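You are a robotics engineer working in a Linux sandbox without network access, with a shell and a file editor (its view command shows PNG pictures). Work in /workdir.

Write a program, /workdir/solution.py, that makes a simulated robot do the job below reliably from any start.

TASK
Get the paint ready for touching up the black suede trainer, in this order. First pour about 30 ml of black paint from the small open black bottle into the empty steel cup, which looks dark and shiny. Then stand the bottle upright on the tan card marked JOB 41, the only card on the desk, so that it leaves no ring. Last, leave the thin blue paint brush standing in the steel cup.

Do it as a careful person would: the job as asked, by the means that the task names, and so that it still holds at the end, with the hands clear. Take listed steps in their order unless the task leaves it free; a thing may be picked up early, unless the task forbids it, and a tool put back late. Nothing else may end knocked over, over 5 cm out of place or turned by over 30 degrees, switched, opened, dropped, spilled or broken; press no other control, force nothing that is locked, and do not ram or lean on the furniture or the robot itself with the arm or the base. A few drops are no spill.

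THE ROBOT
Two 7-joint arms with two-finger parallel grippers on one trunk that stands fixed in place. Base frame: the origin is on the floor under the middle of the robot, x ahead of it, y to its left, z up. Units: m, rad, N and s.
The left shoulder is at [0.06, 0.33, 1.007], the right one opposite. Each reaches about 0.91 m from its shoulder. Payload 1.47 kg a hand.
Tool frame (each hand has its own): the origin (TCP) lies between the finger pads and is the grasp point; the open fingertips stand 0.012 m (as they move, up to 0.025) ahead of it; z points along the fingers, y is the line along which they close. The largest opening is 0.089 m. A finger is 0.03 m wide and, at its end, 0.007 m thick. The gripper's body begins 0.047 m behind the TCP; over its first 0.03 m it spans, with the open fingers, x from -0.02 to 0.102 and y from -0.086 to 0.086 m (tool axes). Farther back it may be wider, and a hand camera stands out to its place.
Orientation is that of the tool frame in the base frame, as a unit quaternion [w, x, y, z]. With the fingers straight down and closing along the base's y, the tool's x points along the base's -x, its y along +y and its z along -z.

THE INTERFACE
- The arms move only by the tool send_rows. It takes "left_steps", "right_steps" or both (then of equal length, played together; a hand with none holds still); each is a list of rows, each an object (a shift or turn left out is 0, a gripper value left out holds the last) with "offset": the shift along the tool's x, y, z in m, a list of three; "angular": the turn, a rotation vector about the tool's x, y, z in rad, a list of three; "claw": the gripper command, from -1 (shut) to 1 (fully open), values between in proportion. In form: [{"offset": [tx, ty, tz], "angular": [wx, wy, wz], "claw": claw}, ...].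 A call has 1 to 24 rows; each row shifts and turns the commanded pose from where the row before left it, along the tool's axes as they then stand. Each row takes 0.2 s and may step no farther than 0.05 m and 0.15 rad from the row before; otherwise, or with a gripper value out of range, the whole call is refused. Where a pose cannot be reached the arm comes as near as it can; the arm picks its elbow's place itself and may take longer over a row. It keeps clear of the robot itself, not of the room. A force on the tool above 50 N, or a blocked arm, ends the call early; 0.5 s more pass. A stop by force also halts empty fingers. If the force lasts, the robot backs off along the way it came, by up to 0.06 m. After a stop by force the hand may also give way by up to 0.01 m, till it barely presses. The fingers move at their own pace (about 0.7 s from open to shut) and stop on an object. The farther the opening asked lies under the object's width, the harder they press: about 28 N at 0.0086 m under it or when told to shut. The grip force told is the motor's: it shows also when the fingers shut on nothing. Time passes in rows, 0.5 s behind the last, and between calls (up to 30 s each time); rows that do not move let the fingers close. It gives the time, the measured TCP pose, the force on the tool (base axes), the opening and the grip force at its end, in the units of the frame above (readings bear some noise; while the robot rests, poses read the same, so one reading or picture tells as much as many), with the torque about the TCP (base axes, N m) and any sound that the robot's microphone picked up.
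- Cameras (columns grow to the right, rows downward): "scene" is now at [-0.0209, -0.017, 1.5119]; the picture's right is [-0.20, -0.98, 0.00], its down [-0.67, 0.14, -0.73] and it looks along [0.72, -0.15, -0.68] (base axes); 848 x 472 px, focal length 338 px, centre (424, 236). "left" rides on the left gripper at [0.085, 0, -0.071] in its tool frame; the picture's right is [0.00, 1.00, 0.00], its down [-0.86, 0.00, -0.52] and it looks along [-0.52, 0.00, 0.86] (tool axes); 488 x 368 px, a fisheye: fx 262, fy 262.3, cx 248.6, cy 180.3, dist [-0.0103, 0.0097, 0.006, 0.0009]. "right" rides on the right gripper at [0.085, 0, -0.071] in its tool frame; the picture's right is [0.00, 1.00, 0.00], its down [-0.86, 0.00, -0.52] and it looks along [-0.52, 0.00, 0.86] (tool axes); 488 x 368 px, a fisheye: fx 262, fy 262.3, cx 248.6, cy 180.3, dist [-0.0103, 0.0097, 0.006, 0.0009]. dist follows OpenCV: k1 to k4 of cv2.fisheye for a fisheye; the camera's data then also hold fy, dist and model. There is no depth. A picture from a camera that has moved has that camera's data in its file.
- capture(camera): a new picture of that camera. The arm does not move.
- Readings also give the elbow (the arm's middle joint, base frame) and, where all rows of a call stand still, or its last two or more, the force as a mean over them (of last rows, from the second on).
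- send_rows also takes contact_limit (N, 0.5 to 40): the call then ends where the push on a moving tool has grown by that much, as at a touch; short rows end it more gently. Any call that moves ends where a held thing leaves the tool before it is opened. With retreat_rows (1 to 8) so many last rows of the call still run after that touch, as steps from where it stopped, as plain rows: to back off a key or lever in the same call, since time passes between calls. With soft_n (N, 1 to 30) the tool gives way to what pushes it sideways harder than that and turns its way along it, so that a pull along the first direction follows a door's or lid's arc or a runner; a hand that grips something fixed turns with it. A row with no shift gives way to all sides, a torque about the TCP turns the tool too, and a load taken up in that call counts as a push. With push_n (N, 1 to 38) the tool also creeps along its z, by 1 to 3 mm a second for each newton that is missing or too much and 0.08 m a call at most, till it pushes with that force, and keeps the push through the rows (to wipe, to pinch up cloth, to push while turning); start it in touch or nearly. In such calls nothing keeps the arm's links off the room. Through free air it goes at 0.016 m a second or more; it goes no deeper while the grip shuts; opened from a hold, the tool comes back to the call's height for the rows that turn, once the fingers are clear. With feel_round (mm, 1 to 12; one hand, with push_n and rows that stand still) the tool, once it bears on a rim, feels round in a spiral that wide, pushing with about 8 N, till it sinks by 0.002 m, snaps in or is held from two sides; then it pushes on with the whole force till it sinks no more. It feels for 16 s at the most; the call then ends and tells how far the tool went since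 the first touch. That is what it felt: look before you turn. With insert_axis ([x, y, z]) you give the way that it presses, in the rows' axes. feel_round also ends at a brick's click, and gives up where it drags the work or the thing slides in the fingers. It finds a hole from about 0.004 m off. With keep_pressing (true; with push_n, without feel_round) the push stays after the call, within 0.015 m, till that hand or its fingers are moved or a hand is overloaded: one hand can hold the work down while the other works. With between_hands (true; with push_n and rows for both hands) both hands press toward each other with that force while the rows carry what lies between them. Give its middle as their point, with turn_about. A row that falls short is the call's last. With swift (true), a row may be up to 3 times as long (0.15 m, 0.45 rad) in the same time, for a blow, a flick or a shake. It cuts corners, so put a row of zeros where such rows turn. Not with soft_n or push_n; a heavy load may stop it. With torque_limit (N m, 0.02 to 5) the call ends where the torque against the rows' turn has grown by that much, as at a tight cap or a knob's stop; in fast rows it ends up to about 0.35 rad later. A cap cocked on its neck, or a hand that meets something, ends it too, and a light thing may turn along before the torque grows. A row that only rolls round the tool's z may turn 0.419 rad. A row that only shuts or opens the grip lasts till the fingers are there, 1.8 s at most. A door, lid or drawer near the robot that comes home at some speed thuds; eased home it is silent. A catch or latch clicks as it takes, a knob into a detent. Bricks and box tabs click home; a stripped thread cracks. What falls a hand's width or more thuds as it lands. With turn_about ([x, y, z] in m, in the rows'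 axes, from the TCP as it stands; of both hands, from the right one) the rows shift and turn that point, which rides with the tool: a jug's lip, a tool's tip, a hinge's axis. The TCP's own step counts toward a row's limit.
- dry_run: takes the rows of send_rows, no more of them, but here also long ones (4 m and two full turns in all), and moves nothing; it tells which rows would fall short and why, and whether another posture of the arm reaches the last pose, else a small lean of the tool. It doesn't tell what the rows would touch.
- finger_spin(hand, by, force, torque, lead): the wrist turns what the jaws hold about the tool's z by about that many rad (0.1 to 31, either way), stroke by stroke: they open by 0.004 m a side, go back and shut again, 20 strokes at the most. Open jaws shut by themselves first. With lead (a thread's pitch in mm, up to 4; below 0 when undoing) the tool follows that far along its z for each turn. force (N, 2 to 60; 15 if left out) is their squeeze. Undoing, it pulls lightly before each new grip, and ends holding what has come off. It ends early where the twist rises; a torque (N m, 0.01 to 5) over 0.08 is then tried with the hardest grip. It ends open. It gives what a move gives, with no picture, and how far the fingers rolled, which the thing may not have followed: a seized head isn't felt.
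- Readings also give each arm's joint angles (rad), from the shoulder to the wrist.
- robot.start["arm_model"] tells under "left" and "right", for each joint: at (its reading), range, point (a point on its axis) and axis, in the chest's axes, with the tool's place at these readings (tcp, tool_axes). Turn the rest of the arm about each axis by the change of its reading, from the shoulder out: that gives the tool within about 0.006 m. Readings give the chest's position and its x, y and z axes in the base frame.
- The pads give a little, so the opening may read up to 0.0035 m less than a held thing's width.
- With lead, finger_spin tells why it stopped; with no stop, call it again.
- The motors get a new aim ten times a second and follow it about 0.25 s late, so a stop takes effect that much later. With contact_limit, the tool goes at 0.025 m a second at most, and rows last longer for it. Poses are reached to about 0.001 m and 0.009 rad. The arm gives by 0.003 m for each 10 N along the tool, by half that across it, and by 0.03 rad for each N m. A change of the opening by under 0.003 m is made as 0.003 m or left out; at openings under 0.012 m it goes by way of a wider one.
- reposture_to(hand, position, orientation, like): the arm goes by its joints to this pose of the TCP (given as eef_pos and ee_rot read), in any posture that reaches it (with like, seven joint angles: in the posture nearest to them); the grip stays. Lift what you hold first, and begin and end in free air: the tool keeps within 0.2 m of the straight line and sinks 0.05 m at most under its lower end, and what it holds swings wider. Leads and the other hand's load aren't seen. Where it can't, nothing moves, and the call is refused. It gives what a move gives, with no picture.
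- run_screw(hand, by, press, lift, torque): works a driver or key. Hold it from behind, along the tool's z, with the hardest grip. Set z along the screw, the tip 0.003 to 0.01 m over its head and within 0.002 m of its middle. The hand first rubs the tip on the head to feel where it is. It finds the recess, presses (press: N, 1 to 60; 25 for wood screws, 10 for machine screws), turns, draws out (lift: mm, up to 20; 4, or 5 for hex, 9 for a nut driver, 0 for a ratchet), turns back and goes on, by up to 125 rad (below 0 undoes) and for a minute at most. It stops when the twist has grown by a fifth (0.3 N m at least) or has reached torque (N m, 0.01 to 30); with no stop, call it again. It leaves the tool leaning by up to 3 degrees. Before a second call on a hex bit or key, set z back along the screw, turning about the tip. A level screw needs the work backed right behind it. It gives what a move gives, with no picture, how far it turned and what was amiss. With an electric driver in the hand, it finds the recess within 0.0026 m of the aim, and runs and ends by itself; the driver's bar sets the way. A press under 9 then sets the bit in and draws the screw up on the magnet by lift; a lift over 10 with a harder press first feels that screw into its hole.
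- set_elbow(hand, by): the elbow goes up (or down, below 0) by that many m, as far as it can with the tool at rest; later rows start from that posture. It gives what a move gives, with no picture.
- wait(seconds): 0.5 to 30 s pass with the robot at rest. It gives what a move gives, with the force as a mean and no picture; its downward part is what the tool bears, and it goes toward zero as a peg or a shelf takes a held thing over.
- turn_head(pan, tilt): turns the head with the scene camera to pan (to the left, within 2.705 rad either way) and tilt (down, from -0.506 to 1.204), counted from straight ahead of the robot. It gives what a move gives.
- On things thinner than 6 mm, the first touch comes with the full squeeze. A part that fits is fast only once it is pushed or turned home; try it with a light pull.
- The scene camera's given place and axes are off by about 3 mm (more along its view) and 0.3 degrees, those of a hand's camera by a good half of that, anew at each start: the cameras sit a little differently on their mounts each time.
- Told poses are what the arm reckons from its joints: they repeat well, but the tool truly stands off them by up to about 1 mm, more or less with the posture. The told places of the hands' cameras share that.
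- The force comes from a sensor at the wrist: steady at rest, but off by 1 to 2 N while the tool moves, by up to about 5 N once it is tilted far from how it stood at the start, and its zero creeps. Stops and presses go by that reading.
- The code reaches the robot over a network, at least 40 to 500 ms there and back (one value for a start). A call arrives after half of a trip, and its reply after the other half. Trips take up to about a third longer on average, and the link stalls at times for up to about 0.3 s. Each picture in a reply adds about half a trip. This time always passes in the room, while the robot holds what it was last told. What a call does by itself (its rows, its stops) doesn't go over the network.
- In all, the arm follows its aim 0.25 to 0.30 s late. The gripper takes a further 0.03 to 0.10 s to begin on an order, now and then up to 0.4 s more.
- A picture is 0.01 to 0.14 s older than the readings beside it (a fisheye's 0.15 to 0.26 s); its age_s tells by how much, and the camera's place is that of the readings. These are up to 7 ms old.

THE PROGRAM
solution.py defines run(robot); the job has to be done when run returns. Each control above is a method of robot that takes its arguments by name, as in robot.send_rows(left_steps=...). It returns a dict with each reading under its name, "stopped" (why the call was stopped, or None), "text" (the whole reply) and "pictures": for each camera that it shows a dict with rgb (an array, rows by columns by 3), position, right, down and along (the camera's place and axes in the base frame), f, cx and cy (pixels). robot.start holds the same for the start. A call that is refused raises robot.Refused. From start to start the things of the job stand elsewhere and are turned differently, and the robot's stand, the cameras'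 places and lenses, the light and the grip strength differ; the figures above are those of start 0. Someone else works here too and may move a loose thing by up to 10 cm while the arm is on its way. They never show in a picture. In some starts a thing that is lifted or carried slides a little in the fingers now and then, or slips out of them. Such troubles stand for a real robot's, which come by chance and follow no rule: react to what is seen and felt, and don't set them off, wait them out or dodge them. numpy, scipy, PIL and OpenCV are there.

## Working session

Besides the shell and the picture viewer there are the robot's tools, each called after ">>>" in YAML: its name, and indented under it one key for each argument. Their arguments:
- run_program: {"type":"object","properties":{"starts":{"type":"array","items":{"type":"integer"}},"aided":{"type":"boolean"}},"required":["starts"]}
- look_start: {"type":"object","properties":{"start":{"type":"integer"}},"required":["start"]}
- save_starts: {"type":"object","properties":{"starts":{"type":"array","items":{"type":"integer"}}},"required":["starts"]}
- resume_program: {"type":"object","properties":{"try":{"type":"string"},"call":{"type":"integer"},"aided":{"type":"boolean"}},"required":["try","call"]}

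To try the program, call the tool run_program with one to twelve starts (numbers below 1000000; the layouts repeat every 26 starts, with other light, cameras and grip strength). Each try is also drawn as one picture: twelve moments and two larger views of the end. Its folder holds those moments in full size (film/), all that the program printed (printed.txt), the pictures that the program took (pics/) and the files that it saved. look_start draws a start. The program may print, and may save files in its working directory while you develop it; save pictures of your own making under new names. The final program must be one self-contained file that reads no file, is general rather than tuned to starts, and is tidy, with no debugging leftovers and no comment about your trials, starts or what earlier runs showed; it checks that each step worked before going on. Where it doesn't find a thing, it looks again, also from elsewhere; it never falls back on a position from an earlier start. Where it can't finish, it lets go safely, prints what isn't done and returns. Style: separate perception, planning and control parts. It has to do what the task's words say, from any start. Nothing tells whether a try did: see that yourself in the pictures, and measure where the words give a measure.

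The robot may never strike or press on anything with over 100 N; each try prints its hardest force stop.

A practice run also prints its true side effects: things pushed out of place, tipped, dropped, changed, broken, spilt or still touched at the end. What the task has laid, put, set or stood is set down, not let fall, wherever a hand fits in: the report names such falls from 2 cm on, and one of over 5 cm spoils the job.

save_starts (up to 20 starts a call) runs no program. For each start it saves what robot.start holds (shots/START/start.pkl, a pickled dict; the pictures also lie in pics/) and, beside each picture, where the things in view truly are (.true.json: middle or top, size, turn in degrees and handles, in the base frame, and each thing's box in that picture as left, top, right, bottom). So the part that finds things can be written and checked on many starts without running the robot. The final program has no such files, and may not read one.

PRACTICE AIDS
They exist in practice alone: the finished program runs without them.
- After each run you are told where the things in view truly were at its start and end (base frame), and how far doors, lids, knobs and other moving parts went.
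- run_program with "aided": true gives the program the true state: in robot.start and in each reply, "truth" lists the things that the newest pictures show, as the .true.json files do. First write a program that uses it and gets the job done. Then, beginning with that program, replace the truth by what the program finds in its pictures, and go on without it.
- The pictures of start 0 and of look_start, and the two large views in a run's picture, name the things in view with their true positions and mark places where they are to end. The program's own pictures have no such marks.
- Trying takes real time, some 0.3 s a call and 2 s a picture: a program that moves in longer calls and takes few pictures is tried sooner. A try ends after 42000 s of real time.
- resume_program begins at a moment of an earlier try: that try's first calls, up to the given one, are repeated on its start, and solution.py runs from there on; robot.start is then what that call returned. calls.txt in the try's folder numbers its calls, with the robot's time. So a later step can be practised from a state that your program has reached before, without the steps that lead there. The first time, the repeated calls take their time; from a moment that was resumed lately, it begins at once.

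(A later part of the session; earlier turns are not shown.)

```bash
cd /workdir && cat src/c_planning.py
```

```text
# ======================================================================================
# Planning
# ======================================================================================

LOOK_HEIGHT, OVER_CUP, CARRY_HEIGHT, TRANSIT_HEIGHT = 0.13, 0.16, 0.20, 0.28
BOTTLE_OPENING, BRUSH_OPENING = 0.070, 0.022
POUR_TILTS = np.radians(np.arange(20, 111, 5.0))


class Chain:
    """An arm's joints. The methods take batches of postures or poses."""

    def __init__(self, model, chest):
        self.at = np.array(model["at"])
        self.low, self.high = np.array(model["range"]).T
        self.points = np.array(model["point"]) + chest
        self.axes = unit(model["axis"])
        self.tool = Pose(np.array(model["tcp"]) + chest, Rotation.from_matrix(np.transpose(model["tool_axes"])).as_matrix())
        self.shoulder = self.points[0]
        bends = np.linspace(self.low[3], 1.2, 50)[:, None] * np.eye(7)[3]
        self.low[3] = bends[np.linalg.norm(self.forward(bends)[2][:, 4] - self.shoulder, axis=1).argmax(), 3]

    def forward(self, q):
        """The tool's place and axes, and a point and the axis of each joint."""
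        R, shift = np.tile(np.eye(3), (len(q), 1, 1)), np.zeros((len(q), 3))
        points, axes = np.zeros((2, len(q), 7, 3))
        for j, (point, axis) in enumerate(zip(self.points, self.axes)):
            points[:, j], axes[:, j] = R @ point + shift, R @ axis
            R = R @ turn((q[:, j, None] - self.at[j]) * axis)
            shift = points[:, j] - R @ point
        return R @ self.tool.p + shift, R @ self.tool.R, points, axes

    def approach(self, p, R, q, rounds):
        """Least joint motion toward the poses, as the arm itself goes: joints, miss, joint points."""
        for _ in range(rounds):
            at, axes_now, points, axes = self.forward(q)
            error = np.hstack([p - at, 0.3 * Rotation.from_matrix(R @ axes_now.swapaxes(1, 2)).as_rotvec()])
            moves = np.concatenate([np.cross(axes, at[:, None] - points), 0.3 * axes], 2)
            step = (moves @ np.linalg.solve(moves.swapaxes(1, 2) @ moves + 4e-4 * np.eye(6), error[..., None]))[..., 0]
            step /= np.maximum(1, np.abs(step).max(1, keepdims=True) / 0.3)
            q = np.clip(q + step, self.low + 0.05, self.high - 0.05)
        return q, np.linalg.norm(error, axis=1), points

    def easy_posture(self, p, R):
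        """Joints with the elbow up and the wrist little twisted."""
        q = np.tile([0.0, 0.0, 0.0, 1.8, 0.0, 0.8, 0.0], (len(p), 1))
        q[:, 0] = np.arctan2(*(p - self.shoulder).T[1::-1]) * self.axes[0, 2]
        return self.approach(p, R, q, 50)[0]

    def facing(self, point):
        return heading_of(point - self.shoulder)


def hand_spheres(opening):
    """Spheres (x, y, z, radius in tool axes) that fill the hand."""
    half, tip, span = opening / 2, fingertip_reach(opening), knuckle_span(opening)
    spheres = [(0.092, 0, -0.083, 0.025), (0.06, 0, -0.108, 0.018), (-0.04, 0, -0.1, 0.025), (0, 0, -0.19, 0.045)]
    spheres += product((-0.008, 0.013), (-0.033, 0, 0.033), (-0.067, -0.1, -0.14), [0.022])
    for side in (-1, 1):
        spheres += product((-0.01, 0, 0.01), [side * (half + 0.004)], tip - np.array([0.005, 0.018, 0.032]), [0.005])
        spheres += [(0, side * (half + 0.012), -0.024, 0.014), (0, side * (span - 0.012), -0.052, 0.013)]
    return np.array(spheres, float)


def bottle_spheres(bottle):
    """Spheres that fill the bottle; the pose is that of its foot."""
    rings = [(0.004, BOTTLE_RADIUS), (0.026, BOTTLE_RADIUS), (BOTTLE_SHOULDER, BOTTLE_RADIUS), (BOTTLE_HEIGHT - 0.004, LIP_RADIUS)]
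    centres = bottle.world(np.vstack([(radius - 0.004) * circle(12) + height * UP for height, radius in rings]))
    return np.column_stack([centres, np.full(len(centres), 0.004)])


def brush_spheres(brush):
    centres = brush.at(np.linspace(0, BRUSH_LENGTH, 16)[:, None])
    return np.column_stack([centres, np.full(len(centres), BRUSH_RADIUS)])


class Room:
    """Distances to what stands on the desk and to the things tracked as cylinders."""
    LOWEST = 0.03

    def __init__(self, desk):
        self.desk = desk
        self.standing = {}
        self.distances = None

    def _flatten(self, cells):
        if self.desk.height[cells].any():
            self.desk.height[cells], self.distances = 0, None

    def track(self, name, foot, radius, height):
        """Take a loose thing out of the map and follow it as a cylinder."""
        self.standing[name] = (foot, radius, height)
        self._flatten(np.linalg.norm(self.desk.grid[..., :2] - foot[:2], axis=2) < radius + 0.02)

    def bare(self, card, brush):
        """Nothing stands where the card and the brush's handle lie open to view."""
        self._flatten(card.margin(self.desk.grid) > -0.012)
        self._flatten(np.linalg.norm(self.desk.grid[..., :2] - brush.at(BRUSH_GRIP)[:2], axis=2) < 0.025)

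    def distance(self, points, ignoring):
        desk = self.desk
        if self.distances is None:
            heights = np.arange(desk.LAYERS) * desk.CELL
            solid = (desk.height[..., None] >= heights) & (desk.height[..., None] >= self.LOWEST)
            self.distances = (ndimage.distance_transform_edt(~solid) * desk.CELL).astype(np.float32)
        above = points[..., 2] - desk.z
        layers = np.clip(np.rint(above / desk.CELL), 0, desk.LAYERS - 1).astype(int)
        nearest = self.distances[(*desk.cells(points), layers)] + np.maximum(above - desk.LAYERS * desk.CELL, 0)
        for name, (foot, radius, height) in self.standing.items():
            if name not in ignoring:
                aside = np.linalg.norm(points[..., :2] - foot[:2], axis=-1) - radius
                nearest = np.minimum(nearest, np.hypot(np.maximum(aside, 0), np.maximum(above - height, 0)))
        return nearest


@dataclass
class Option:
    """One way to do a step: the tool's waypoints, what speaks against it, and how it was rated."""
    poses: list
    cost: float = 0.0
    detail: object = None
    score: float = -np.inf


def fill_in(paths):
    """Places and axes along paths with equally many waypoints, indexed by step and path."""
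    p = np.array([[pose.p for pose in path] for path in paths]).swapaxes(0, 1)
    R = np.array([[pose.R for pose in path] for path in paths]).swapaxes(0, 1)
    places, axes = [p[0]], [R[0]]
    for k in range(len(p) - 1):
        shift, twist = p[k + 1] - p[k], Rotation.from_matrix(R[k].swapaxes(1, 2) @ R[k + 1]).as_rotvec()
        steps = int(max(np.linalg.norm(shift, axis=1).max() / 0.02, np.linalg.norm(twist, axis=1).max() / 0.1)) + 1
        for share in np.arange(1, steps + 1) / steps:
            places.append(p[k] + share * shift)
            axes.append(R[k] @ turn(share * twist))
    return np.array(places), np.array(axes)


def ranked(options, chain, room, spheres, ignoring=(), start=None, joints=None):
    """The options that the arm can follow without touching anything, the best first.

    The tool comes from the pose start, if given; without joints the arm begins in an easy posture."""
    places, axes = fill_in([[start] + option.poses if start else option.poses for option in options])
    q = chain.easy_posture(places[0], axes[0]) if joints is None else np.tile(joints, (len(options), 1))
    radii = np.append(spheres[:, 3], [0.06] * 4)
    bulky = radii > 0.01
    miss, free, clear = [], [], []
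    for p, R in zip(places, axes):
        q, error, points = chain.approach(p, R, q, 4)
        forearm = points[:, 3, None] + np.linspace(0.4, 1, 4)[:, None] * (points[:, 4] - points[:, 3])[:, None]
        centres = np.hstack([p[:, None] + spheres[:, :3] @ R.swapaxes(1, 2), forearm])
        over_desk = (centres[..., 2] - radii)[:, bulky].min(1) - room.desk.z - 0.008
        clear.append(np.minimum((room.distance(centres, ignoring) - radii).min(1), over_desk))
        free.append(np.minimum(q - chain.low, chain.high - q).min(1))
        miss.append(error)
    miss, free, clear = np.max(miss, 0), np.min(free[1:], 0), np.min(clear[1:], 0)
    swing = Rotation.from_matrix(axes[:-1].reshape(-1, 3, 3).swapaxes(1, 2) @ axes[1:].reshape(-1, 3, 3)).magnitude()
    scores = 3 * np.minimum(clear / 0.025, 1) + 2 * np.minimum(free / 0.5, 1) - 0.2 * swing.reshape(-1, len(options)).sum(0)
    for option, score in zip(options, scores):
        option.score = score - option.cost
    usable = (miss < 0.002) & (free > 0.08) & (clear > -0.003)
    return sorted((option for option, ok in zip(options, usable) if ok), key=lambda option: -option.score)


def fan(chain, point, widest, step=15):
    """Headings about the line from the shoulder to a point, each with the cost of its slant."""
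    return [(chain.facing(point) + np.radians(off), 0.4 * (off / 60) ** 2) for off in range(-widest, widest + 1, step)]


def survey_poses(side, sweep):
    """A zigzag of camera places over one half of the space in front; later sweeps lie elsewhere."""
    poses = []
    for step in range(9):
        R = aimed(0.0, np.radians(58 - step - 4 * sweep))
        eye = [0.36 + 0.05 * step, side * (0.24 + 0.11 * (step % 2) + (0, 0.1, -0.06)[sweep]) + 0.04, 1.18 + 0.01 * sweep]
        poses.append(Pose.holding(CAMERA_AT, eye, R))
    return poses


def rest_pose(side):
    return Pose(np.array([0.38, 0.45 * side, 1.1]), aimed(0.2 * side, np.radians(60)))


def look_options(chain, point, desk, bottle=None, brush=None):
    """Poses from which the hand's camera looks down on a point, past the bottle or brush that it holds."""
    options = []
    shorts = (0.12, 0.17, 0.22, 0.07) if bottle or brush else (0.05, 0.12, 0.0, 0.19)
    height = desk.z + CARRY_HEIGHT + (0.04 if brush else 0.0)
    for (heading, cost), (rank, short) in product(fan(chain, point, 40, 20), enumerate(shorts)):
        for R in [bottle_at(bottle, point, heading).R] if bottle else [aimed(heading, pitch) for pitch in (0.9, 0.6)]:
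            pose = Pose(at_height(point - short * level(heading), height), R)
            options.append(Option([pose] if bottle else [pose.raised_to(desk.z + TRANSIT_HEIGHT), pose], cost + 0.5 * rank))
    return options


# ---- The bottle ----

def in_hand(pitch, height):
    """The pose of the bottle's foot in the tool's axes, for a grip at this pitch and height."""
    R = aimed(0.0, pitch).T
    return Pose(-height * R @ UP, R)


def bottle_at(held, foot, heading):
    """The tool's pose that stands the held bottle upright there, the fingers along heading."""
    axis = held.R[:, 2]
    ahead = unit(UP - axis * axis[2])
    R = np.column_stack([level(heading), np.cross(UP, level(heading)), UP]) @ np.array([ahead, np.cross(axis, ahead), axis])
    return Pose.holding(held.p, foot, R)


def standing_at(held, foot, heading, steepest=np.pi):
    """As bottle_at, but with the bottle a little on its edge where the fingers would point too flat or steeply."""
    R = bottle_at(held, foot, heading).R
    pitch = -np.arcsin(R[2, 2])
    lean = np.clip(np.clip(pitch, np.radians(26), steepest) - pitch, -0.3, 0.3)
    return Pose.holding(held.p, foot + BOTTLE_RADIUS * abs(np.sin(lean)) * UP, turn(lean * np.cross(UP, level(heading))) @ R)


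def righted(tool, held):
    """The tool's pose, turned the shortest way until the held bottle is upright."""
    axis = tool.R @ held.R[:, 2]
    return Pose(tool.p, turn(np.arccos(np.clip(axis[2], -1, 1)) * unit(np.cross(axis, UP))) @ tool.R)


def bottle_pick_options(chain, foot, pitch_costs, height, shunned=()):
    """Straight down on the bottle from above, rather not at the shunned headings; the last waypoint is the grip."""
    options = []
    for (heading, cost), (pitch, pitch_cost) in product(fan(chain, foot, 75), pitch_costs.items()):
        grip = Pose(foot + height * UP, aimed(heading, pitch))
        cost += 3.0 * sum(abs(heading - other) < 0.4 for other in shunned)
        options.append(Option([grip.raised_to(foot[2] + TRANSIT_HEIGHT), grip], cost + pitch_cost))
    return options


def bottle_stand_options(chain, held, spot, leeway=np.zeros(3)):
    """Straight down on the spot, or up to the leeway to either side; the detail gives that pose for any grip."""
    options = []
    shares = (0, -0.5, 0.5, -1, 1) if leeway.any() else [0]
    slants = {np.pi: 0.0, np.radians(45): 2.5} if -held.R[2, 2] > np.sin(np.radians(50)) else {np.pi: 0.0}
    for (heading, cost), share, (steepest, slant_cost) in product(fan(chain, spot, 70, 7), shares, slants.items()):
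        standing = partial(standing_at, foot=spot + share * leeway, heading=heading, steepest=steepest)
        down = standing(held)
        options.append(Option([down.raised_to(spot[2] + CARRY_HEIGHT), down], cost + 0.8 * abs(share) + slant_cost, standing))
    return options


def free_spots(room, chains, avoiding):
    """Bare places well inside the desk's top that these arms reach with ease, the best first."""
    desk = room.desk
    spots = desk.grid[ndimage.distance_transform_edt(desk.top) * desk.CELL > 0.045]
    rough = ndimage.uniform_filter(desk.height, 13)[desk.cells(spots)]
    clear = room.distance(spots, ignoring=["bottle"])
    for point, radius in avoiding:
        clear = np.minimum(clear, np.linalg.norm(spots - point, axis=1) - radius)
    merit = np.minimum(clear, 0.085) - 2 * np.maximum(rough - 0.004, 0)
    for chain in chains:
        reach = np.linalg.norm(spots[:, :2] - chain.shoulder[:2], axis=1)
        merit -= 0.01 * reach + 0.4 * np.maximum(reach - 0.7, 0) + 0.4 * np.maximum(0.38 - reach, 0)
    merit[clear < BOTTLE_RADIUS + 0.008] = -np.inf
    while np.isfinite(merit).any():
        best = spots[merit.argmax()]
        merit[np.linalg.norm(spots - best, axis=1) < 0.03] = -np.inf
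        yield best


def gauge_options(chain, held, cup):
    """The upright bottle low beside the cup, so that the camera sees down the cup's far wall."""
    options = []
    for heading, cost in fan(chain, cup, 90):
        pose = bottle_at(held, cup - 0.07 * level(heading) + 0.058 * UP, heading)
        options.append(Option([pose.raised_to(cup[2] + OVER_CUP), pose], cost, heading))
    return options


def tilt_to_keep(ml):
    return float(np.interp(-ml, [-bottle_keeps(tilt) for tilt in POUR_TILTS], POUR_TILTS))


class Pour:
    """Tipping the held bottle over the cup, with the lip as low as the hand and the bottle allow."""
    SHORT = 0.002

    def __init__(self, held, cup, heading, toward):
        self.cup, self.heading, self.toward = cup, heading, toward
        self.upright = bottle_at(held, cup, heading).R
        self.lip = held.p + self.upright.T @ (BOTTLE_HEIGHT * UP + LIP_RADIUS * level(toward))
        spheres = np.vstack([hand_spheres(2 * BOTTLE_RADIUS), bottle_spheres(held)])
        around = (spheres[:, :3] - self.lip) @ self._axes(POUR_TILTS[:, None]).swapaxes(1, 2) - self.SHORT * level(toward)
        reach = spheres[:, 3] + np.interp(POUR_TILTS, np.radians([30, 60]), [0.02, 0.01])[:, None]
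        aside = np.maximum(np.linalg.norm(around[..., :2], axis=2) - CUP_RADIUS, 0)
        needed = np.where(aside < reach, np.sqrt(np.maximum(reach ** 2 - aside ** 2, 0)) - around[..., 2], 0)
        self.rises = ndimage.maximum_filter1d(needed.max(1), 3)

    def _axes(self, tilt):
        return turn(tilt * np.cross(UP, level(self.toward))) @ self.upright

    def at(self, tilt):
        rise = CUP_HEIGHT + np.interp(tilt, POUR_TILTS, self.rises)
        return Pose.holding(self.lip, self.cup + rise * UP - self.SHORT * level(self.toward), self._axes(tilt))

    def between(self, first, last):
        return [self.at(tilt) for tilt in np.linspace(first, last, int(abs(last - first) / 0.08) + 2)]


def pour_options(chain, held, cup, tilt):
    """Ways to tip the bottle that far, forward or to a side; the detail is the Pour."""
    options = []
    for (heading, cost), aside in product(fan(chain, cup, 90), np.radians(range(-90, 91, 15))):
        pour = Pour(held, cup, heading, heading + aside)
        fall = pour.rises[POUR_TILTS > np.radians(62)].mean()
        options.append(Option(pour.between(POUR_TILTS[0], tilt), 0.5 * cost + 50 * fall + 0.6 * abs(aside), pour))
    return options


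# ---- The brush ----

BRUSH_GRIP, BRUSH_HOVER, BRUSH_LEAN = 0.065, 0.17, np.radians(14)


def brush_grip(brush, lean, roll):
    """The fingertips about the lying brush's handle, the camera at its end."""
    R = aimed(heading_of(-brush.way), np.pi / 2 - lean) @ turn([roll, 0, 0])
    return Pose.holding(PINCH_AT, brush.at(BRUSH_GRIP), R)


def brush_at(held, tip, way, facing):
    """The tool's pose that gives the held brush this tip and way, the fingers as near along facing as can be."""
    def frame(first, second):
        second = unit(second - first * (second @ first))
        return np.column_stack([first, second, np.cross(first, second)])

    return Pose.holding(held.at(BRUSH_LENGTH), tip, frame(way, facing) @ frame(held.way, UP).T)


def brush_cup_options(chain, held, cup):
    """The held brush, leaning away from the hand, bristles first: high up, over the rim, inside, on the floor."""
    options = []
    for heading, cost in fan(chain, cup, 90):
        ahead = level(heading)
        down = -np.cos(BRUSH_LEAN) * UP - np.sin(BRUSH_LEAN) * ahead
        tips = [(CUP_HEIGHT + 0.025) * UP, (CUP_HEIGHT - 0.01) * UP - 0.002 * ahead, (CUP_FLOOR - 0.004) * UP - 0.009 * ahead]
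        poses = [brush_at(held, cup + tip, down, ahead) for tip in tips]
        options.append(Option([poses[0].raised_to(cup[2] + TRANSIT_HEIGHT)] + poses, cost))
    return options


def brush_pick_options(chain, brush, cup):
    """From above the brush down to its grip, up again and on into the cup; the detail is the grip's slant."""
    options = []
    for lean, roll in product(np.radians([-14, -7, 0, 7, 14]), np.radians([-4, 0, 4])):
        grip = brush_grip(brush, lean, roll)
        above = grip.raised_to(cup[2] + BRUSH_HOVER)
        poses = [above.raised_to(cup[2] + 0.24).shifted(-0.04 * level(chain.facing(grip.p))), above, grip, above]
        for onward in brush_cup_options(chain, brush.seen_from(grip), cup)[::2]:
            options.append(Option(poses + onward.poses, onward.cost + 3 * abs(lean) + 12 * abs(roll), (lean, roll)))
    return options


def brush_back_options(held, brush):
    """The held brush back to where it lay."""
    down = brush_at(held, brush.at(BRUSH_LENGTH), brush.way, -UP)
    return [Option([down.shifted(height * UP), down.shifted(0.1 * UP), down]) for height in (BRUSH_HOVER, 0.24)]
```

```bash
cd /workdir && sed -n 1,320p src/d_control.py
```

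```text
# ======================================================================================
# Control: one hand
# ======================================================================================

FREE, CARRY, GENTLE, POURING, FEELING = (0.04, 0.12), (0.022, 0.08), (0.01, 0.05), (0.004, 0.018), (0.0015, 0.02)


class Slipped(Trouble):
    """What a hand held has left it."""


class NoWay(Trouble):
    """No clear path was found for a move."""


def paced(poses, pace):
    """The path cut into calls, each a list of poses one row apart, eased at both ends.

    pace is the longest shift and turn of a row."""
    lengths = [max(np.linalg.norm(b.p - a.p) / pace[0], np.linalg.norm(a.turn_to(b)) / pace[1], 1e-6)
               for a, b in zip(poses, poses[1:])]
    marks = np.concatenate([[0], np.cumsum(lengths)])
    calls = int(np.ceil(marks[-1] / 20))
    rows = int(np.ceil(marks[-1] / calls)) + 3
    weights = np.minimum(np.minimum(np.arange(rows) + 1, rows - np.arange(rows)), 4)
    for call in range(calls):
        along = np.interp((call + np.cumsum(weights) / weights.sum()) * marks[-1] / calls, marks, np.arange(len(marks)))
        legs = np.minimum(along.astype(int), len(lengths) - 1)
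        yield [poses[leg].toward(poses[leg + 1], at - leg) for leg, at in zip(legs, along)]


def rows_between(poses):
    return [{"offset": a.local(b.p).tolist(), "angular": a.turn_to(b).tolist()} for a, b in zip(poses, poses[1:])]


class Hand:
    """One arm with its gripper and camera. Both hands share the newest readings."""

    def __init__(self, robot, name, readings):
        self.robot, self.name, self.readings = robot, name, readings
        self.chain = Chain(readings["arm_model"][name], np.array(readings["chest position"]))
        self.load_width = None

    def _reading(self, what):
        return np.array(self.readings[f"{self.name}_{what}"], float)

    @property
    def pose(self):
        return Pose(self._reading("eef_pos"), Rotation.from_quat(np.roll(self._reading("ee_rot"), -1)).as_matrix())

    @property
    def joints(self):
        return self._reading("joint angles")

    @property
    def width(self):
        return float(self._reading("gripper_width"))

    def _call(self, control, **arguments):
        try:
            reply = getattr(self.robot, control)(**arguments)
        except self.robot.Refused as refusal:
            raise Trouble(f"the robot refused {control}: {refusal}") from None
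        self.readings.update(reply)
        return reply

    def _send(self, rows, **options):
        return self._call("send_rows", **{f"{self.name}_steps": rows}, **options)["stopped"]

    def _check_load(self):
        if self.load_width is not None and self.width < 0.5 * self.load_width:
            self.load_width = None
            raise Slipped(f"the {self.name} hand lost what it held")

    def can_follow(self, poses):
        reply = self.robot.dry_run(**{f"{self.name}_steps": rows_between([self.pose] + poses)})
        return "every row is in reach" in reply

    def travel(self, poses, pace, touch=None):
        """Go through the poses; with touch (N), end at a contact and tell whether there was one."""
        for leg in paced([self.pose] + poses, pace):
            stopped = self._send(rows_between([self.pose] + leg), **({"contact_limit": touch} if touch else {}))
            if stopped and self.load_width is not None:
                self.wait(0.8)
            self._check_load()
            if stopped and touch:
                return True
            if stopped:
                raise Trouble(f"the {self.name} hand was stopped: {stopped}")
        if np.linalg.norm(self.pose.p - poses[-1].p) > 0.01:
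            raise Trouble(f"the {self.name} hand fell short of its aim")
        return False

    def reposture(self, pose):
        """Swing the empty hand through free air to a pose, in an easy posture."""
        self._call("reposture_to", hand=self.name, position=pose.p.tolist(),
                   orientation=np.roll(Rotation.from_matrix(pose.R).as_quat(), 1).tolist(),
                   like=self.chain.easy_posture(pose.p[None], pose.R[None])[0].tolist())

    def open_to(self, opening):
        self.load_width = None
        self._send([{"claw": min(2 * opening / FULL_OPENING - 1, 1.0)}])

    def grip(self, narrowest, widest):
        """Shut the fingers; tells whether they stopped on something that wide."""
        self._send([{"claw": -1.0}])
        self.load_width = self.width if narrowest < self.width < widest else None
        return self.load_width is not None

    def wait(self, seconds):
        self._call("wait", seconds=seconds)
        self._check_load()

    def look(self):
        return View(self._call("capture", camera=self.name)["pictures"][self.name], self.pose)

    def look_past_fingers(self, *others):
        return self.look().without(finger_parts(self.width) + list(others))


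# ======================================================================================
# Control: the job
# ======================================================================================

TRIES = 4
GRIP_HEIGHT, FETCH_HEIGHT, HIGHEST_GRIP = 0.036, 0.044, 0.052
FETCH_PITCHES = {np.radians(pitch): abs(pitch - 44) / 20 for pitch in (33, 40, 47, 54)}
POUR_PITCHES = {np.radians(pitch): abs(pitch - 42) / 8 for pitch in (37, 42, 47)}
SAFE_TILT, FULLEST_ML, DRAINING = np.radians(42), 70.0, 0.85


class Job:
    """What is known of the things, which hand holds what, and the steps that change that."""

    def __init__(self, robot):
        readings = dict(robot.start)
        self.hands = [Hand(robot, name, readings) for name in SIDES]
        self.desk = self.room = self.card = self.brush = self.bottle = self.cup = None
        self.lost, self.refuted = {"bottle", "cup", "card", "brush"}, []
        self.holder = self.held = self.gripped = self.pinched = None
        self.poured, self.left_at_most, self.wet = 0.0, FULLEST_ML, False

    # ---- Shared moves ----

    def spheres(self, hand, opening=None):
        """Spheres that fill the hand and what it holds."""
        spheres = hand_spheres(hand.width if opening is None else opening)
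        if hand is not self.holder:
            return spheres
        return np.vstack([spheres, bottle_spheres(self.held) if self.held else brush_spheres(self.pinched)])

    def plan(self, hand, options, opening=None, ignoring=()):
        """The best option that the arm confirms it can follow, be it with its elbow somewhere else."""
        ignoring = [*ignoring, "bottle"] if self.held else ignoring
        for joints in (hand.joints, None):
            for option in ranked(options, hand.chain, self.room, self.spheres(hand, opening), ignoring, hand.pose, joints)[:8]:
                if hand.can_follow(option.poses):
                    return option
        raise NoWay(f"the {hand.name} hand has no clear way")

    def rest(self, hand):
        """Take the empty hand up and out of the way."""
        home = rest_pose(SIDES[hand.name])
        if np.linalg.norm(hand.pose.p - home.p) > 0.02:
            up = hand.pose.raised_to(self.desk.z + 0.24)
            back = Pose(at_height(hand.chain.shoulder + 0.42 * level(hand.chain.facing(up.p)), home.p[2]), up.R)
            hand.travel([up], FREE)
            hand.travel([back], FREE)
            hand.reposture(home)

    def nearest_hand(self, *points):
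        return min(self.hands, key=lambda hand: max(gap(hand.chain.shoulder, point) for point in points))

    def look_around_load(self, hand):
        return hand.look_past_fingers(*([bottle_outline(self.held)] if self.held else []))

    # ---- Finding things ----

    def note_bottle(self, foot):
        self.bottle = foot
        self.room.track("bottle", foot, BOTTLE_RADIUS, BOTTLE_HEIGHT)

    def note_cup(self, foot):
        self.cup = foot
        self.room.track("cup", foot, CUP_RADIUS, CUP_HEIGHT)

    def likeliest(self, views, ring, least):
        """The foot under the best such ring, if can be at a place that no near look has ruled out; or None."""
        sightings = [(all(gap(centre, place) > 0.02 for place in self.refuted), score, centre)
                     for centre, score in search_ring(views, ring, self.desk) if score > least]
        return at_height(max(sightings, key=lambda sighting: sighting[:2])[2], self.desk.z) if sightings else None

    def survey(self):
        """Map the desk with both empty hands' cameras, from more places until no thing is missing."""
        views = []
        for sweep in range(3):
            for hand in self.hands:
                poses = survey_poses(SIDES[hand.name], sweep)
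                hand.open_to(FULL_OPENING)
                hand.reposture(poses[0])
                views.append(hand.look_past_fingers())
                for pose in poses[1:]:
                    hand.travel([pose], FREE)
                    views.append(hand.look_past_fingers())
                hand.travel([rest_pose(SIDES[hand.name])], FREE)
            self.desk = DeskMap(views)
            self.room = Room(self.desk)
            found = {"bottle": self.likeliest(views, MOUTH_EDGE, 0.45), "cup": self.likeliest(views, CUP_RIM, 0.35),
                     "card": find_card(views, self.desk), "brush": find_brush(views, self.desk.z + 0.01)}
            for name in [name for name in self.lost if found[name] is not None]:
                setattr(self, name, found[name])
                self.lost.remove(name)
            if not self.lost:
                self.note_bottle(self.bottle)
                self.note_cup(self.cup)
                self.room.bare(self.card, self.brush)
                return
        raise Trouble("not found: " + ", ".join(sorted(self.lost)))

    def sight(self, hand, name, near, find):
        """What find makes of a picture of the place, taken from somewhere else each time it makes nothing of it."""
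        options = look_options(hand.chain, near, self.desk, self.held, self.pinched)
        for _ in range(TRIES):
            option = self.plan(hand, options)
            hand.travel(option.poses, CARRY if hand is self.holder else FREE)
            found = find(self.look_around_load(hand))
            if found is not None:
                return found
            options = [other for other in options if gap(other.poses[-1].p, option.poses[-1].p) > 0.04]
        self.lost.add(name)
        self.refuted.append(near)
        raise Trouble(f"the {name} was not found")

    def sight_bottle(self, hand):
        self.note_bottle(self.sight(hand, "bottle", self.bottle, lambda view: find_ring(view, BOTTLE_MOUTH, self.desk, self.bottle)))

    def sight_cup(self, hand):
        self.note_cup(self.sight(hand, "cup", self.cup, lambda view: find_ring(view, CUP_RIM, self.desk, self.cup)))

    # ---- Moving the bottle ----

    def pick_bottle(self, hand, pitch_costs, height):
        """Take the bottle from above and lift it clear of the desk; after a miss, from another side."""
        hand.open_to(BOTTLE_OPENING)
        missed = []
        for _ in range(TRIES):
            options = bottle_pick_options(hand.chain, self.bottle, pitch_costs, height, missed)
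            above, grip = self.plan(hand, options, ignoring=["bottle"]).poses
            hand.travel([above], FREE)
            hand.travel([grip.raised_to(self.desk.z + LOOK_HEIGHT)], CARRY)
            foot = find_ring(hand.look_past_fingers(), BOTTLE_MOUTH, self.desk, self.bottle)
            if foot is None:
                hand.travel([above], FREE)
                self.sight_bottle(hand)
                continue
            self.note_bottle(foot)
            if gap(foot, grip.p) < 0.015:
                if self.grip_bottle(hand, Pose(foot + height * UP, grip.R)):
                    return
                missed.append(heading_of(grip.R[:, 2]))
            hand.travel([hand.pose.raised_to(above.p[2])], CARRY)
        self.lost.add("bottle")
        raise Trouble("the bottle could not be gripped")

    def grip_bottle(self, hand, grip):
        """Come down around the bottle, and if it is still there, grip and lift it; tells whether it did.

        Where the fingers meet something low beside it, they grip a little higher."""
        hand.travel([grip.raised_to(self.desk.z + LOOK_HEIGHT - 0.01)], GENTLE)
        if hand.travel([grip], GENTLE, touch=3.0):
            grip = grip.raised_to(hand.pose.p[2] + 0.005)
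            if grip.p[2] > self.desk.z + HIGHEST_GRIP:
                return False
            hand.travel([grip], GENTLE)
        expected = Pose(hand.pose.local(self.bottle), hand.pose.R.T)
        if refit_bottle(hand.look(), expected, np.inf) is None or not hand.grip(0.042, 0.052):
            hand.open_to(BOTTLE_OPENING)
            return False
        self.holder = hand
        self.held = self.gripped = refit_bottle(hand.look(), expected, np.inf) or expected
        hand.travel([grip.shifted(0.015 * UP)], FEELING)
        hand.travel([grip.raised_to(self.desk.z + CARRY_HEIGHT)], GENTLE)
        return True

    def check_grip(self, view=None):
        """See how the bottle sits in the fingers now; tells how far its mouth has slid since the last look."""
        before, self.held = self.held, refit_bottle(view or self.holder.look(), self.held) or self.held
        return mouth_shift(before, self.held)

    def plan_to_stand(self, spot, leeway=np.zeros(3)):
        return self.plan(self.holder, bottle_stand_options(self.holder.chain, self.held, spot, leeway))

    def lower_bottle(self, down):
        """Stand the bottle on what lies under it, by touch, and take the hand up."""
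        hand = self.holder
        hand.travel([down.shifted(0.04 * UP)], GENTLE)
        if hand.travel([down.shifted(0.012 * UP)], GENTLE, touch=3.0):
            hand.travel([hand.pose.shifted(0.008 * UP)], GENTLE)
        if not hand.travel([down.shifted(-0.015 * UP)], FEELING, touch=2.5) or hand.pose.p[2] > down.p[2] + 0.02:
            raise Trouble("the bottle did not come down on the desk")
        self.note_bottle(at_height(hand.pose.world(self.held.p), self.desk.z))
        hand.open_to(BOTTLE_OPENING)
        self.holder = self.held = None
        hand.travel([hand.pose.raised_to(self.desk.z + LOOK_HEIGHT)], GENTLE)

    def park_bottle(self, taker):
        """Stand the held bottle on a bare spot from which that hand can take it."""
        giver = self.holder
        rated = []
        for spot in islice(free_spots(self.room, [giver.chain, taker.chain], [(self.card.centre, 0.06)]), 8):
            putting = ranked(bottle_stand_options(giver.chain, self.held, spot), giver.chain, self.room,
                             self.spheres(giver, BOTTLE_OPENING), ["bottle"], giver.pose)
            taking = ranked(bottle_pick_options(taker.chain, spot, POUR_PITCHES, GRIP_HEIGHT), taker.chain, self.room,
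                            hand_spheres(BOTTLE_OPENING), ["bottle"])
            if putting and taking:
                rated.append((min(putting[0].score, taking[0].score) - 0.15 * len(rated), spot))
        for _, spot in sorted(rated, key=lambda entry: -entry[0]):
            with suppress(NoWay):
                giver.travel(self.plan_to_stand(spot).poses[:1], CARRY)
                self.check_grip()
```

```bash
cd /workdir && sed -n 320,620p src/d_control.py; cat dev/trace.py; cat dev/sumlog.py
```

```text
                self.check_grip()
                above, down = self.plan_to_stand(spot).poses
                giver.travel([above], CARRY)
                return self.lower_bottle(down)
        raise Trouble("there is no free spot for the bottle")

    def set_bottle_aside(self):
        """Free the hand; a bottle that has been poured from goes on the card if can be, as it may leave a ring."""
        if self.wet and "card" not in self.lost:
            with suppress(NoWay):
                return self.stand_on_card()
        if self.held:
            self.park_bottle(self.nearest_hand(self.cup, self.card.centre))

    def pour_pitches(self, hand):
        """The grip's pitches from which this hand can both pour and reach the card, with their costs."""
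        costs = {}
        for pitch, cost in POUR_PITCHES.items():
            held = in_hand(pitch, GRIP_HEIGHT)
            spheres = np.vstack([hand_spheres(2 * BOTTLE_RADIUS), bottle_spheres(held)])
            steps = [(pour_options(hand.chain, held, self.cup, np.radians(98)), ["bottle", "cup"]),
                     (bottle_stand_options(hand.chain, held, self.card.centre, self.card.leeway()), ["bottle"])]
            bests = [ranked(options, hand.chain, self.room, spheres, ignoring) for options, ignoring in steps]
            costs[pitch] = cost - sum(0.5 * best[0].score if best else -3.0 for best in bests)
        return costs

    def hold_bottle(self):
        """Get the bottle into the hand that reaches the cup and the card, if need be by way of the other."""
        pourer = self.nearest_hand(self.cup, self.card.centre)
        other = next(hand for hand in self.hands if hand is not pourer)
        if self.holder is None and gap(pourer.chain.shoulder, self.bottle) > max(gap(other.chain.shoulder, self.bottle), 0.65):
            self.pick_bottle(other, FETCH_PITCHES, FETCH_HEIGHT)
        if self.holder is other:
            self.park_bottle(pourer)
        if self.holder is None:
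            self.rest(other)
            self.pick_bottle(pourer, self.pour_pitches(pourer), GRIP_HEIGHT)
        return pourer

    # ---- Step 1: pouring ----

    def view_into_cup(self, shunned):
        """A picture down the cup's far wall, and its heading, which is none of those shunned."""
        hand = self.holder
        option = self.plan(hand, [option for option in gauge_options(hand.chain, self.held, self.cup)
                                  if all(abs(option.detail - heading) > 0.2 for heading in shunned)])
        hand.travel(option.poses[:1], CARRY)
        hand.travel(option.poses[1:], GENTLE)
        hand.wait(1.5)
        view = hand.look()
        hand.travel(option.poses[:1], GENTLE)
        return view, option.detail

    def read_level(self, most):
        """The ml in the cup; a reading that does not fit what was poured needs a second one that agrees."""
        headings, readings = [], []
        for _ in range(TRIES):
            view, heading = self.view_into_cup(headings)
            self.check_grip(view)
            cup = find_ring(view, CUP_RIM, self.desk, self.cup, 0.03)
            if cup is None:
                self.sight_cup(self.holder)
                continue
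            self.note_cup(cup)
            headings.append(heading)
            ml = paint_in_cup(view, cup) if self.wet else 0.0
            if ml is not None:
                if self.poured - 3 < ml < most + 3 or any(abs(ml - other) < 4 for other in readings):
                    return ml
                readings.append(ml)
        raise Trouble("the paint's level in the cup does not show")

    def plan_pour(self, tilt):
        """The best way to tip the bottle that far, or else nearly; and how far that is."""
        hand = self.holder
        for reachable in tilt - np.radians([0, 4]):
            with suppress(NoWay):
                return self.plan(hand, pour_options(hand.chain, self.held, self.cup, reachable), ignoring=["cup"]).detail, reachable
        raise NoWay("there is no clear way to tip the bottle")

    def tip_bottle(self, tilt, wary):
        """Tip the bottle over the cup, let the paint run and tip it back; tells whether it did.

        If wary, it turns back before any paint flows where the cup or the grip has shifted."""
        hand = self.holder
        pour, tilt = self.plan_pour(tilt)
        hand.travel([pour.at(POUR_TILTS[0])], CARRY)
        hand.travel(pour.between(POUR_TILTS[0], SAFE_TILT), GENTLE)
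        view = hand.look()
        held, cup = refit_bottle(view, self.held) or self.held, find_ring(view, CUP_RIM, self.desk, self.cup, 0.03)
        steady = np.linalg.norm(held.turn_to(self.held)) < 0.06 and cup is not None and gap(cup, self.cup) < 0.008
        if steady or not wary:
            onset = max(min(tilt_to_keep(self.left_at_most) - 0.12, tilt), SAFE_TILT)
            self.wet, self.left_at_most = True, bottle_keeps(tilt)
            hand.travel(pour.between(SAFE_TILT, onset), GENTLE)
            hand.travel(pour.between(onset, tilt), POURING)
            hand.wait(4.0)
            hand.travel(pour.between(tilt, tilt - 0.25), GENTLE)
            hand.wait(1.5)
            hand.travel(pour.between(tilt - 0.25, SAFE_TILT), GENTLE)
        hand.travel(pour.between(SAFE_TILT, POUR_TILTS[0]), GENTLE)
        return steady or not wary

    def pour(self):
        """Pour in portions that stop short of the amount, reading the cup's level after each."""
        self.sight_cup(self.hold_bottle())
        most, regrips, halts = FULLEST_ML, 0, 0
        for rounds_left in range(3 * TRIES, -1, -1):
            before = self.held
            self.poured = most = self.read_level(most)
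            missing = WANTED_ML - self.poured
            emptied = self.left_at_most < 1.0 or not rounds_left
            if missing < (5.0 if emptied else 2.0):
                print(f"About {self.poured:.0f} ml are in the cup.")
                return
            if emptied:
                break
            if mouth_shift(self.gripped, self.held) > (0.022 if self.wet else 0.006) and regrips < 2:
                regrips += 1
                self.set_bottle_aside()
                self.sight_cup(self.hold_bottle())
                continue
            portion = missing / DRAINING if self.wet else missing
            if self.wet and mouth_shift(before, self.held) > 0.003:
                portion = max(portion - 4.0, 0.3 * portion)
            if self.tip_bottle(tilt_to_keep(self.left_at_most - portion), wary=halts < 2):
                most, halts = most + portion + 4.0, 0
            else:
                halts += 1
        raise Trouble(f"only {self.poured:.0f} ml are in the cup")

    # ---- Step 2: the card ----

    def stand_on_card(self):
        for _ in range(TRIES):
            hand = self.hold_bottle()
            near = self.card.centre
            self.card = self.sight(hand, "card", near, lambda view: find_card([view], self.desk, near))
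            self.check_grip()
            option = self.plan_to_stand(self.card.centre, self.card.leeway())
            above, down = option.poses
            hand.travel([above], CARRY)
            hand.travel([down.shifted(0.04 * UP)], GENTLE)
            view = hand.look()
            self.check_grip(view)
            if card_has_moved(view.without(finger_parts(hand.width) + [bottle_outline(self.held)]), self.card):
                hand.travel([above], CARRY)
                continue
            self.lower_bottle(option.detail(self.held))
            foot = find_ring(hand.look_past_fingers(), BOTTLE_MOUTH, self.desk, self.bottle)
            if foot is None:
                hand.travel([above], CARRY)
                self.sight_bottle(hand)
            else:
                self.note_bottle(foot)
            if self.card.margin(self.bottle) > BOTTLE_RADIUS:
                self.rest(hand)
                return
        raise Trouble("the bottle does not stand on the card")

    # ---- Step 3: the brush ----

    def pick_brush(self):
        """Take the brush with the hand that can best bring it on to the cup."""
        def rating(hand):
            options = ranked(brush_pick_options(hand.chain, self.brush, self.cup), hand.chain, self.room,
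                             hand_spheres(BRUSH_OPENING), (), hand.pose, hand.joints)
            return options[0].score if options else -np.inf

        hand = max(self.hands, key=rating)
        for _ in range(TRIES):
            self.brush = self.sight(hand, "brush", self.brush.at(BRUSH_LENGTH / 2), lambda view: find_brush([view], self.brush.butt[2]))
            option = self.plan(hand, brush_pick_options(hand.chain, self.brush, self.cup), BRUSH_OPENING)
            hand.travel(option.poses[:2], FREE)
            hand.open_to(0.04)
            blocked = hand.travel([option.poses[2].shifted(0.04 * UP)], GENTLE, touch=4.0)
            brush = None if blocked else refit_brush(hand.look_past_fingers(), self.brush)
            pinched = brush is not None and self.pinch_brush(hand, brush, brush_grip(brush, *option.detail))
            hand.travel([option.poses[1]], CARRY)
            if pinched:
                return
        self.lost.add("brush")
        raise Trouble("the brush could not be gripped")

    def pinch_brush(self, hand, brush, grip):
        """Feel for what the brush lies on, pinch its handle there and ease it up; tells whether it did."""
        hand.open_to(BRUSH_OPENING)
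        hand.travel([grip.shifted(0.03 * UP), grip.shifted(0.012 * UP)], GENTLE, touch=3.0)
        hand.travel([grip.shifted(-0.012 * UP)], FEELING, touch=1.5)
        hand.travel([hand.pose.shifted(0.0005 * UP)], FEELING)
        if not hand.grip(0.0015, 0.011):
            hand.open_to(BRUSH_OPENING)
            return False
        way = unit(brush.seen_from(grip).way * [1, 0, 1])
        self.holder, self.brush, self.pinched = hand, brush, Brush(PINCH_AT - BRUSH_GRIP * way, way)
        hand.travel([hand.pose.shifted(0.02 * UP)], GENTLE)
        return True

    def check_pinch(self):
        """See how the brush sits in the fingers now; tells how far its tip has swung since the last look."""
        before, self.pinched = self.pinched, pinched_brush(self.holder.look()) or self.pinched
        return abs(self.pinched.at(BRUSH_LENGTH)[2] - before.at(BRUSH_LENGTH)[2])

    def release_brush(self):
        hand = self.holder
        hand.open_to(0.03)
        self.holder = self.pinched = None
        hand.travel([hand.pose.shifted(0.06 * (0.3 * UP - hand.pose.R[:, 2]))], GENTLE)
        hand.travel([hand.pose.raised_to(self.desk.z + TRANSIT_HEIGHT)], CARRY)

    def lay_brush_back(self):
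        poses = self.plan(self.holder, brush_back_options(self.pinched, self.brush)).poses
        self.holder.travel(poses[:2], CARRY)
        self.holder.travel([poses[2].shifted(-0.012 * UP)], GENTLE, touch=2.0)
        self.release_brush()

    def stand_brush(self):
        def standing(view):
            cup = find_ring(view, CUP_RIM, self.desk, self.cup)
            return cup if cup is not None and brush_stands_in(view, cup) else None

        if self.holder is None:
            self.pick_brush()
        hand = self.holder
        self.check_pinch()
        self.sight_cup(hand)
        for _ in range(TRIES):
            poses = self.plan(hand, brush_cup_options(hand.chain, self.pinched, self.cup), ignoring=["cup"]).poses
            hand.travel(poses[:1], CARRY)
            hand.travel(poses[1:2], CARRY)
            if self.check_pinch() < 0.006:
                break
        hand.travel(poses[2:], GENTLE, touch=2.0)
        if hand.pose.world(self.pinched.at(BRUSH_LENGTH))[2] > self.desk.z + 0.03:
            raise Trouble("the brush did not go down into the cup")
        self.release_brush()
        hand.open_to(BOTTLE_OPENING)
        if standing(hand.look_past_fingers()) is None:
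            self.sight(hand, "brush", self.cup - 0.05 * level(hand.chain.facing(self.cup)), standing)
        self.rest(hand)

    # ---- Going on after trouble ----

    def withdraw(self):
        """Take the hands up into free air, a held bottle upright."""
        for hand in sorted(self.hands, key=lambda hand: hand is not self.holder) if self.desk else []:
            pose = hand.pose.raised_to(self.desk.z + TRANSIT_HEIGHT)
            hand.travel([righted(pose, self.held) if hand is self.holder and self.held else pose], GENTLE)

    def clear_hands(self):
        if self.held:
            self.set_bottle_aside()
        elif self.pinched:
            self.lay_brush_back()
        for hand in self.hands if self.desk else []:
            self.rest(hand)

    def goes_through(self, *actions):
        """Do the actions in turn; tells whether all went well."""
        try:
            for action in actions:
                action()
            return True
        except Trouble as trouble:
            print(f"Trouble: {trouble}.")
            if isinstance(trouble, Slipped):
                self.lost.add("bottle" if self.held else "brush")
                self.holder = self.held = self.pinched = None
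            return False

    def attempt(self, step):
        """Do a step. After trouble try again as things are held, and then with free hands and a new survey."""
        for failures in range(TRIES):
            actions = [self.withdraw] if failures else []
            if self.lost or failures > (1 if self.holder else 0):
                actions += [self.clear_hands, self.survey]
            if self.goes_through(*actions, step):
                return True
        return False


def run(robot):
    job = Job(robot)
    steps = {"pour the paint into the cup": job.pour,
             "stand the bottle on the card": job.stand_on_card,
             "stand the brush in the cup": job.stand_brush}
    for done, step in enumerate(steps.values()):
        if not job.attempt(step):
            if not any(job.goes_through(job.withdraw, job.clear_hands) for _ in range(2)):
                print("The hands could not be cleared safely.")
            print("Not done: " + "; ".join(list(steps)[done:]) + ".")
            return
    print("Done.")
# ---- development only ----
import pickle, traceback, json
LOG=open('log.txt','w')
def log(*a): print(*a,file=LOG,flush=True)
np.set_printoptions(precision=4,suppress=True,linewidth=200)
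NV=[0]; TAG=['']
_call=Hand._call
def call(self,control,**k):
    r=_call(self,control,**k)
    if control!='capture':
        log(f"{r['time_s']:.1f} {self.name[0]} {control} p{self.pose.p} w{self.width:.4f} F{r.get(self.name+'_mean force') or r[self.name+'_wrist_force']} q{np.round(self.joints,2)}",r['stopped'] or '', *[v for k,v in r.items() if 'sound' in k or 'heard' in k])
        if r['stopped'] and 'as was asked' not in r['stopped']: log('   TEXT',r['text'][:700])
    return r
Hand._call=call
_look=Hand.look
def look(self):
    v=_look(self); import inspect
    who=[f.function for f in inspect.stack()[1:5] if not f.function.startswith(('look_past','<')) and f.function!='look'][0]
    NV[0]+=1; t=self.readings.get('truth') or []
    log(f'  VIEW {NV[0]+2} {self.name} {who} {TAG[0]}',*[f"{x['name']}{x['centre']}t{x.get('tilt')}" for x in t if x['name'] in('black paint bottle','steel cup','paint brush') and who!='survey'])
    META.append(dict(n=NV[0]+2,hand=self.name,who=who,tag=TAG[0],width=self.width,truth=t,t=self.readings['time_s'],held=None if JOB[0].held is None else (JOB[0].held.p,JOB[0].held.R),cup=JOB[0].cup,z=JOB[0].desk and JOB[0].desk.z))
    return v
META=[]; JOB=[None]
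Hand.look=look
_can=Hand.can_follow
def can(self,poses):
    ok=_can(self,poses)
    if not ok: log('  DRY no',self.robot.dry_run(**{f"{self.name}_steps": rows_between([self.pose] + poses)})['text'][:400])
    return ok
Hand.can_follow=can
def wrap(name,show):
    f=globals()[name]
    def g(*a,**k):
        r=f(*a,**k); log('  ',name,show(r,*a) if r is not None else None); return r
    globals()[name]=g
wrap('find_ring',lambda r,*a:r); wrap('find_card',lambda r,*a:r); wrap('find_brush',lambda r,*a:r); wrap('refit_brush',lambda r,*a:r)
wrap('refit_bottle',lambda r,v,h,*a:((r.world(BOTTLE_HEIGHT*UP)*1000).round(1),'tilt',round(float(np.degrees(np.arccos(min(1,(v.tool.R@r.R)[2,2])))),1),v.tool.world(r.world(0.037*UP))))
wrap('paint_in_cup',lambda r,*a:r); wrap('card_has_moved',lambda r,*a:r)
wrap('pinched_brush',lambda r,*a:(r.butt,round(float(np.degrees(np.arcsin(r.way[2]))),1))); wrap('brush_stands_in',lambda r,*a:r)
wrap('ranked',lambda r,*a:(len(r),len(a[0]),round(float(r[0].score),2) if r else None))
_rl=Job.read_level
def rl(self,most):
    ml=_rl(self,most); log('GAUGE',round(ml,1),'most',round(most,1)); print('gauge',round(ml,1),'t',round(self.hands[0].readings['time_s'])); return ml
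Job.read_level=rl
_tb=Job.tip_bottle
def tb(self,tilt,wary):
    log('DIP',round(np.degrees(tilt),1)); r=_tb(self,tilt,wary); print('dip',round(np.degrees(tilt),1),r); return r
Job.tip_bottle=tb
_init=Job.__init__
def init(self,robot): _init(self,robot); JOB[0]=self
Job.__init__=init
_ti=Trouble.__init__
def ti(self,*a): _ti(self,*a); log('TROUBLE',*a,[f.name for f in traceback.extract_stack()[-6:-1]])
Trouble.__init__=ti
_run=run
def run(robot):
    try: _run(robot)
    finally:
        pickle.dump(META,open('meta.pkl','wb'))
        if JOB[0].desk: pickle.dump({k:(v.astype(np.float32) if getattr(v,'dtype',0)==float and v.ndim else v) for k,v in JOB[0].desk.__dict__.items()},open('desk.pkl','wb'))
import sys,glob,re
for run in sys.argv[1:]:
  for d in sorted(glob.glob(f'/workdir/runs/{run}*')):
    L=open(d+'/log.txt').read().split('\n'); print(d.split('/')[-1])
    last=None; out=[]
    for i,l in enumerate(L):
        if 'TROUBLE' in l or 'DRY no' in l or ('stopped' in l and 'as was asked' not in l and 'as much as' not in l and 'changed by' not in l) or 'sound' in l: print('   ',i,l[:190])
        m=re.match(r'\s+(find_ring|find_card|find_brush|refit_brush|refit_bottle|pinched_brush|paint_in_cup) None',l)
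        if m: out.append(f'{i}:{m.group(1)}=None')
        if 'brush_stands_in False' in l or 'card_has_moved True' in l: out.append(f'{i}:{l.strip()}')
        m=re.match(r'\s+ranked \((\d+), (\d+), (\S+)\)',l)
        if m and 'ranked' not in L[i+1] and 'ranked' not in L[i-1] and (m.group(3)=='None' or float(m.group(3))<2.0): out.append(f'{i}:rank{m.group(1)}/{m.group(2)}={m.group(3)}')
        if m and m.group(3)=='None' : out.append(f'{i}:none/{m.group(2)}')
    print('   ',' '.join(out))
```

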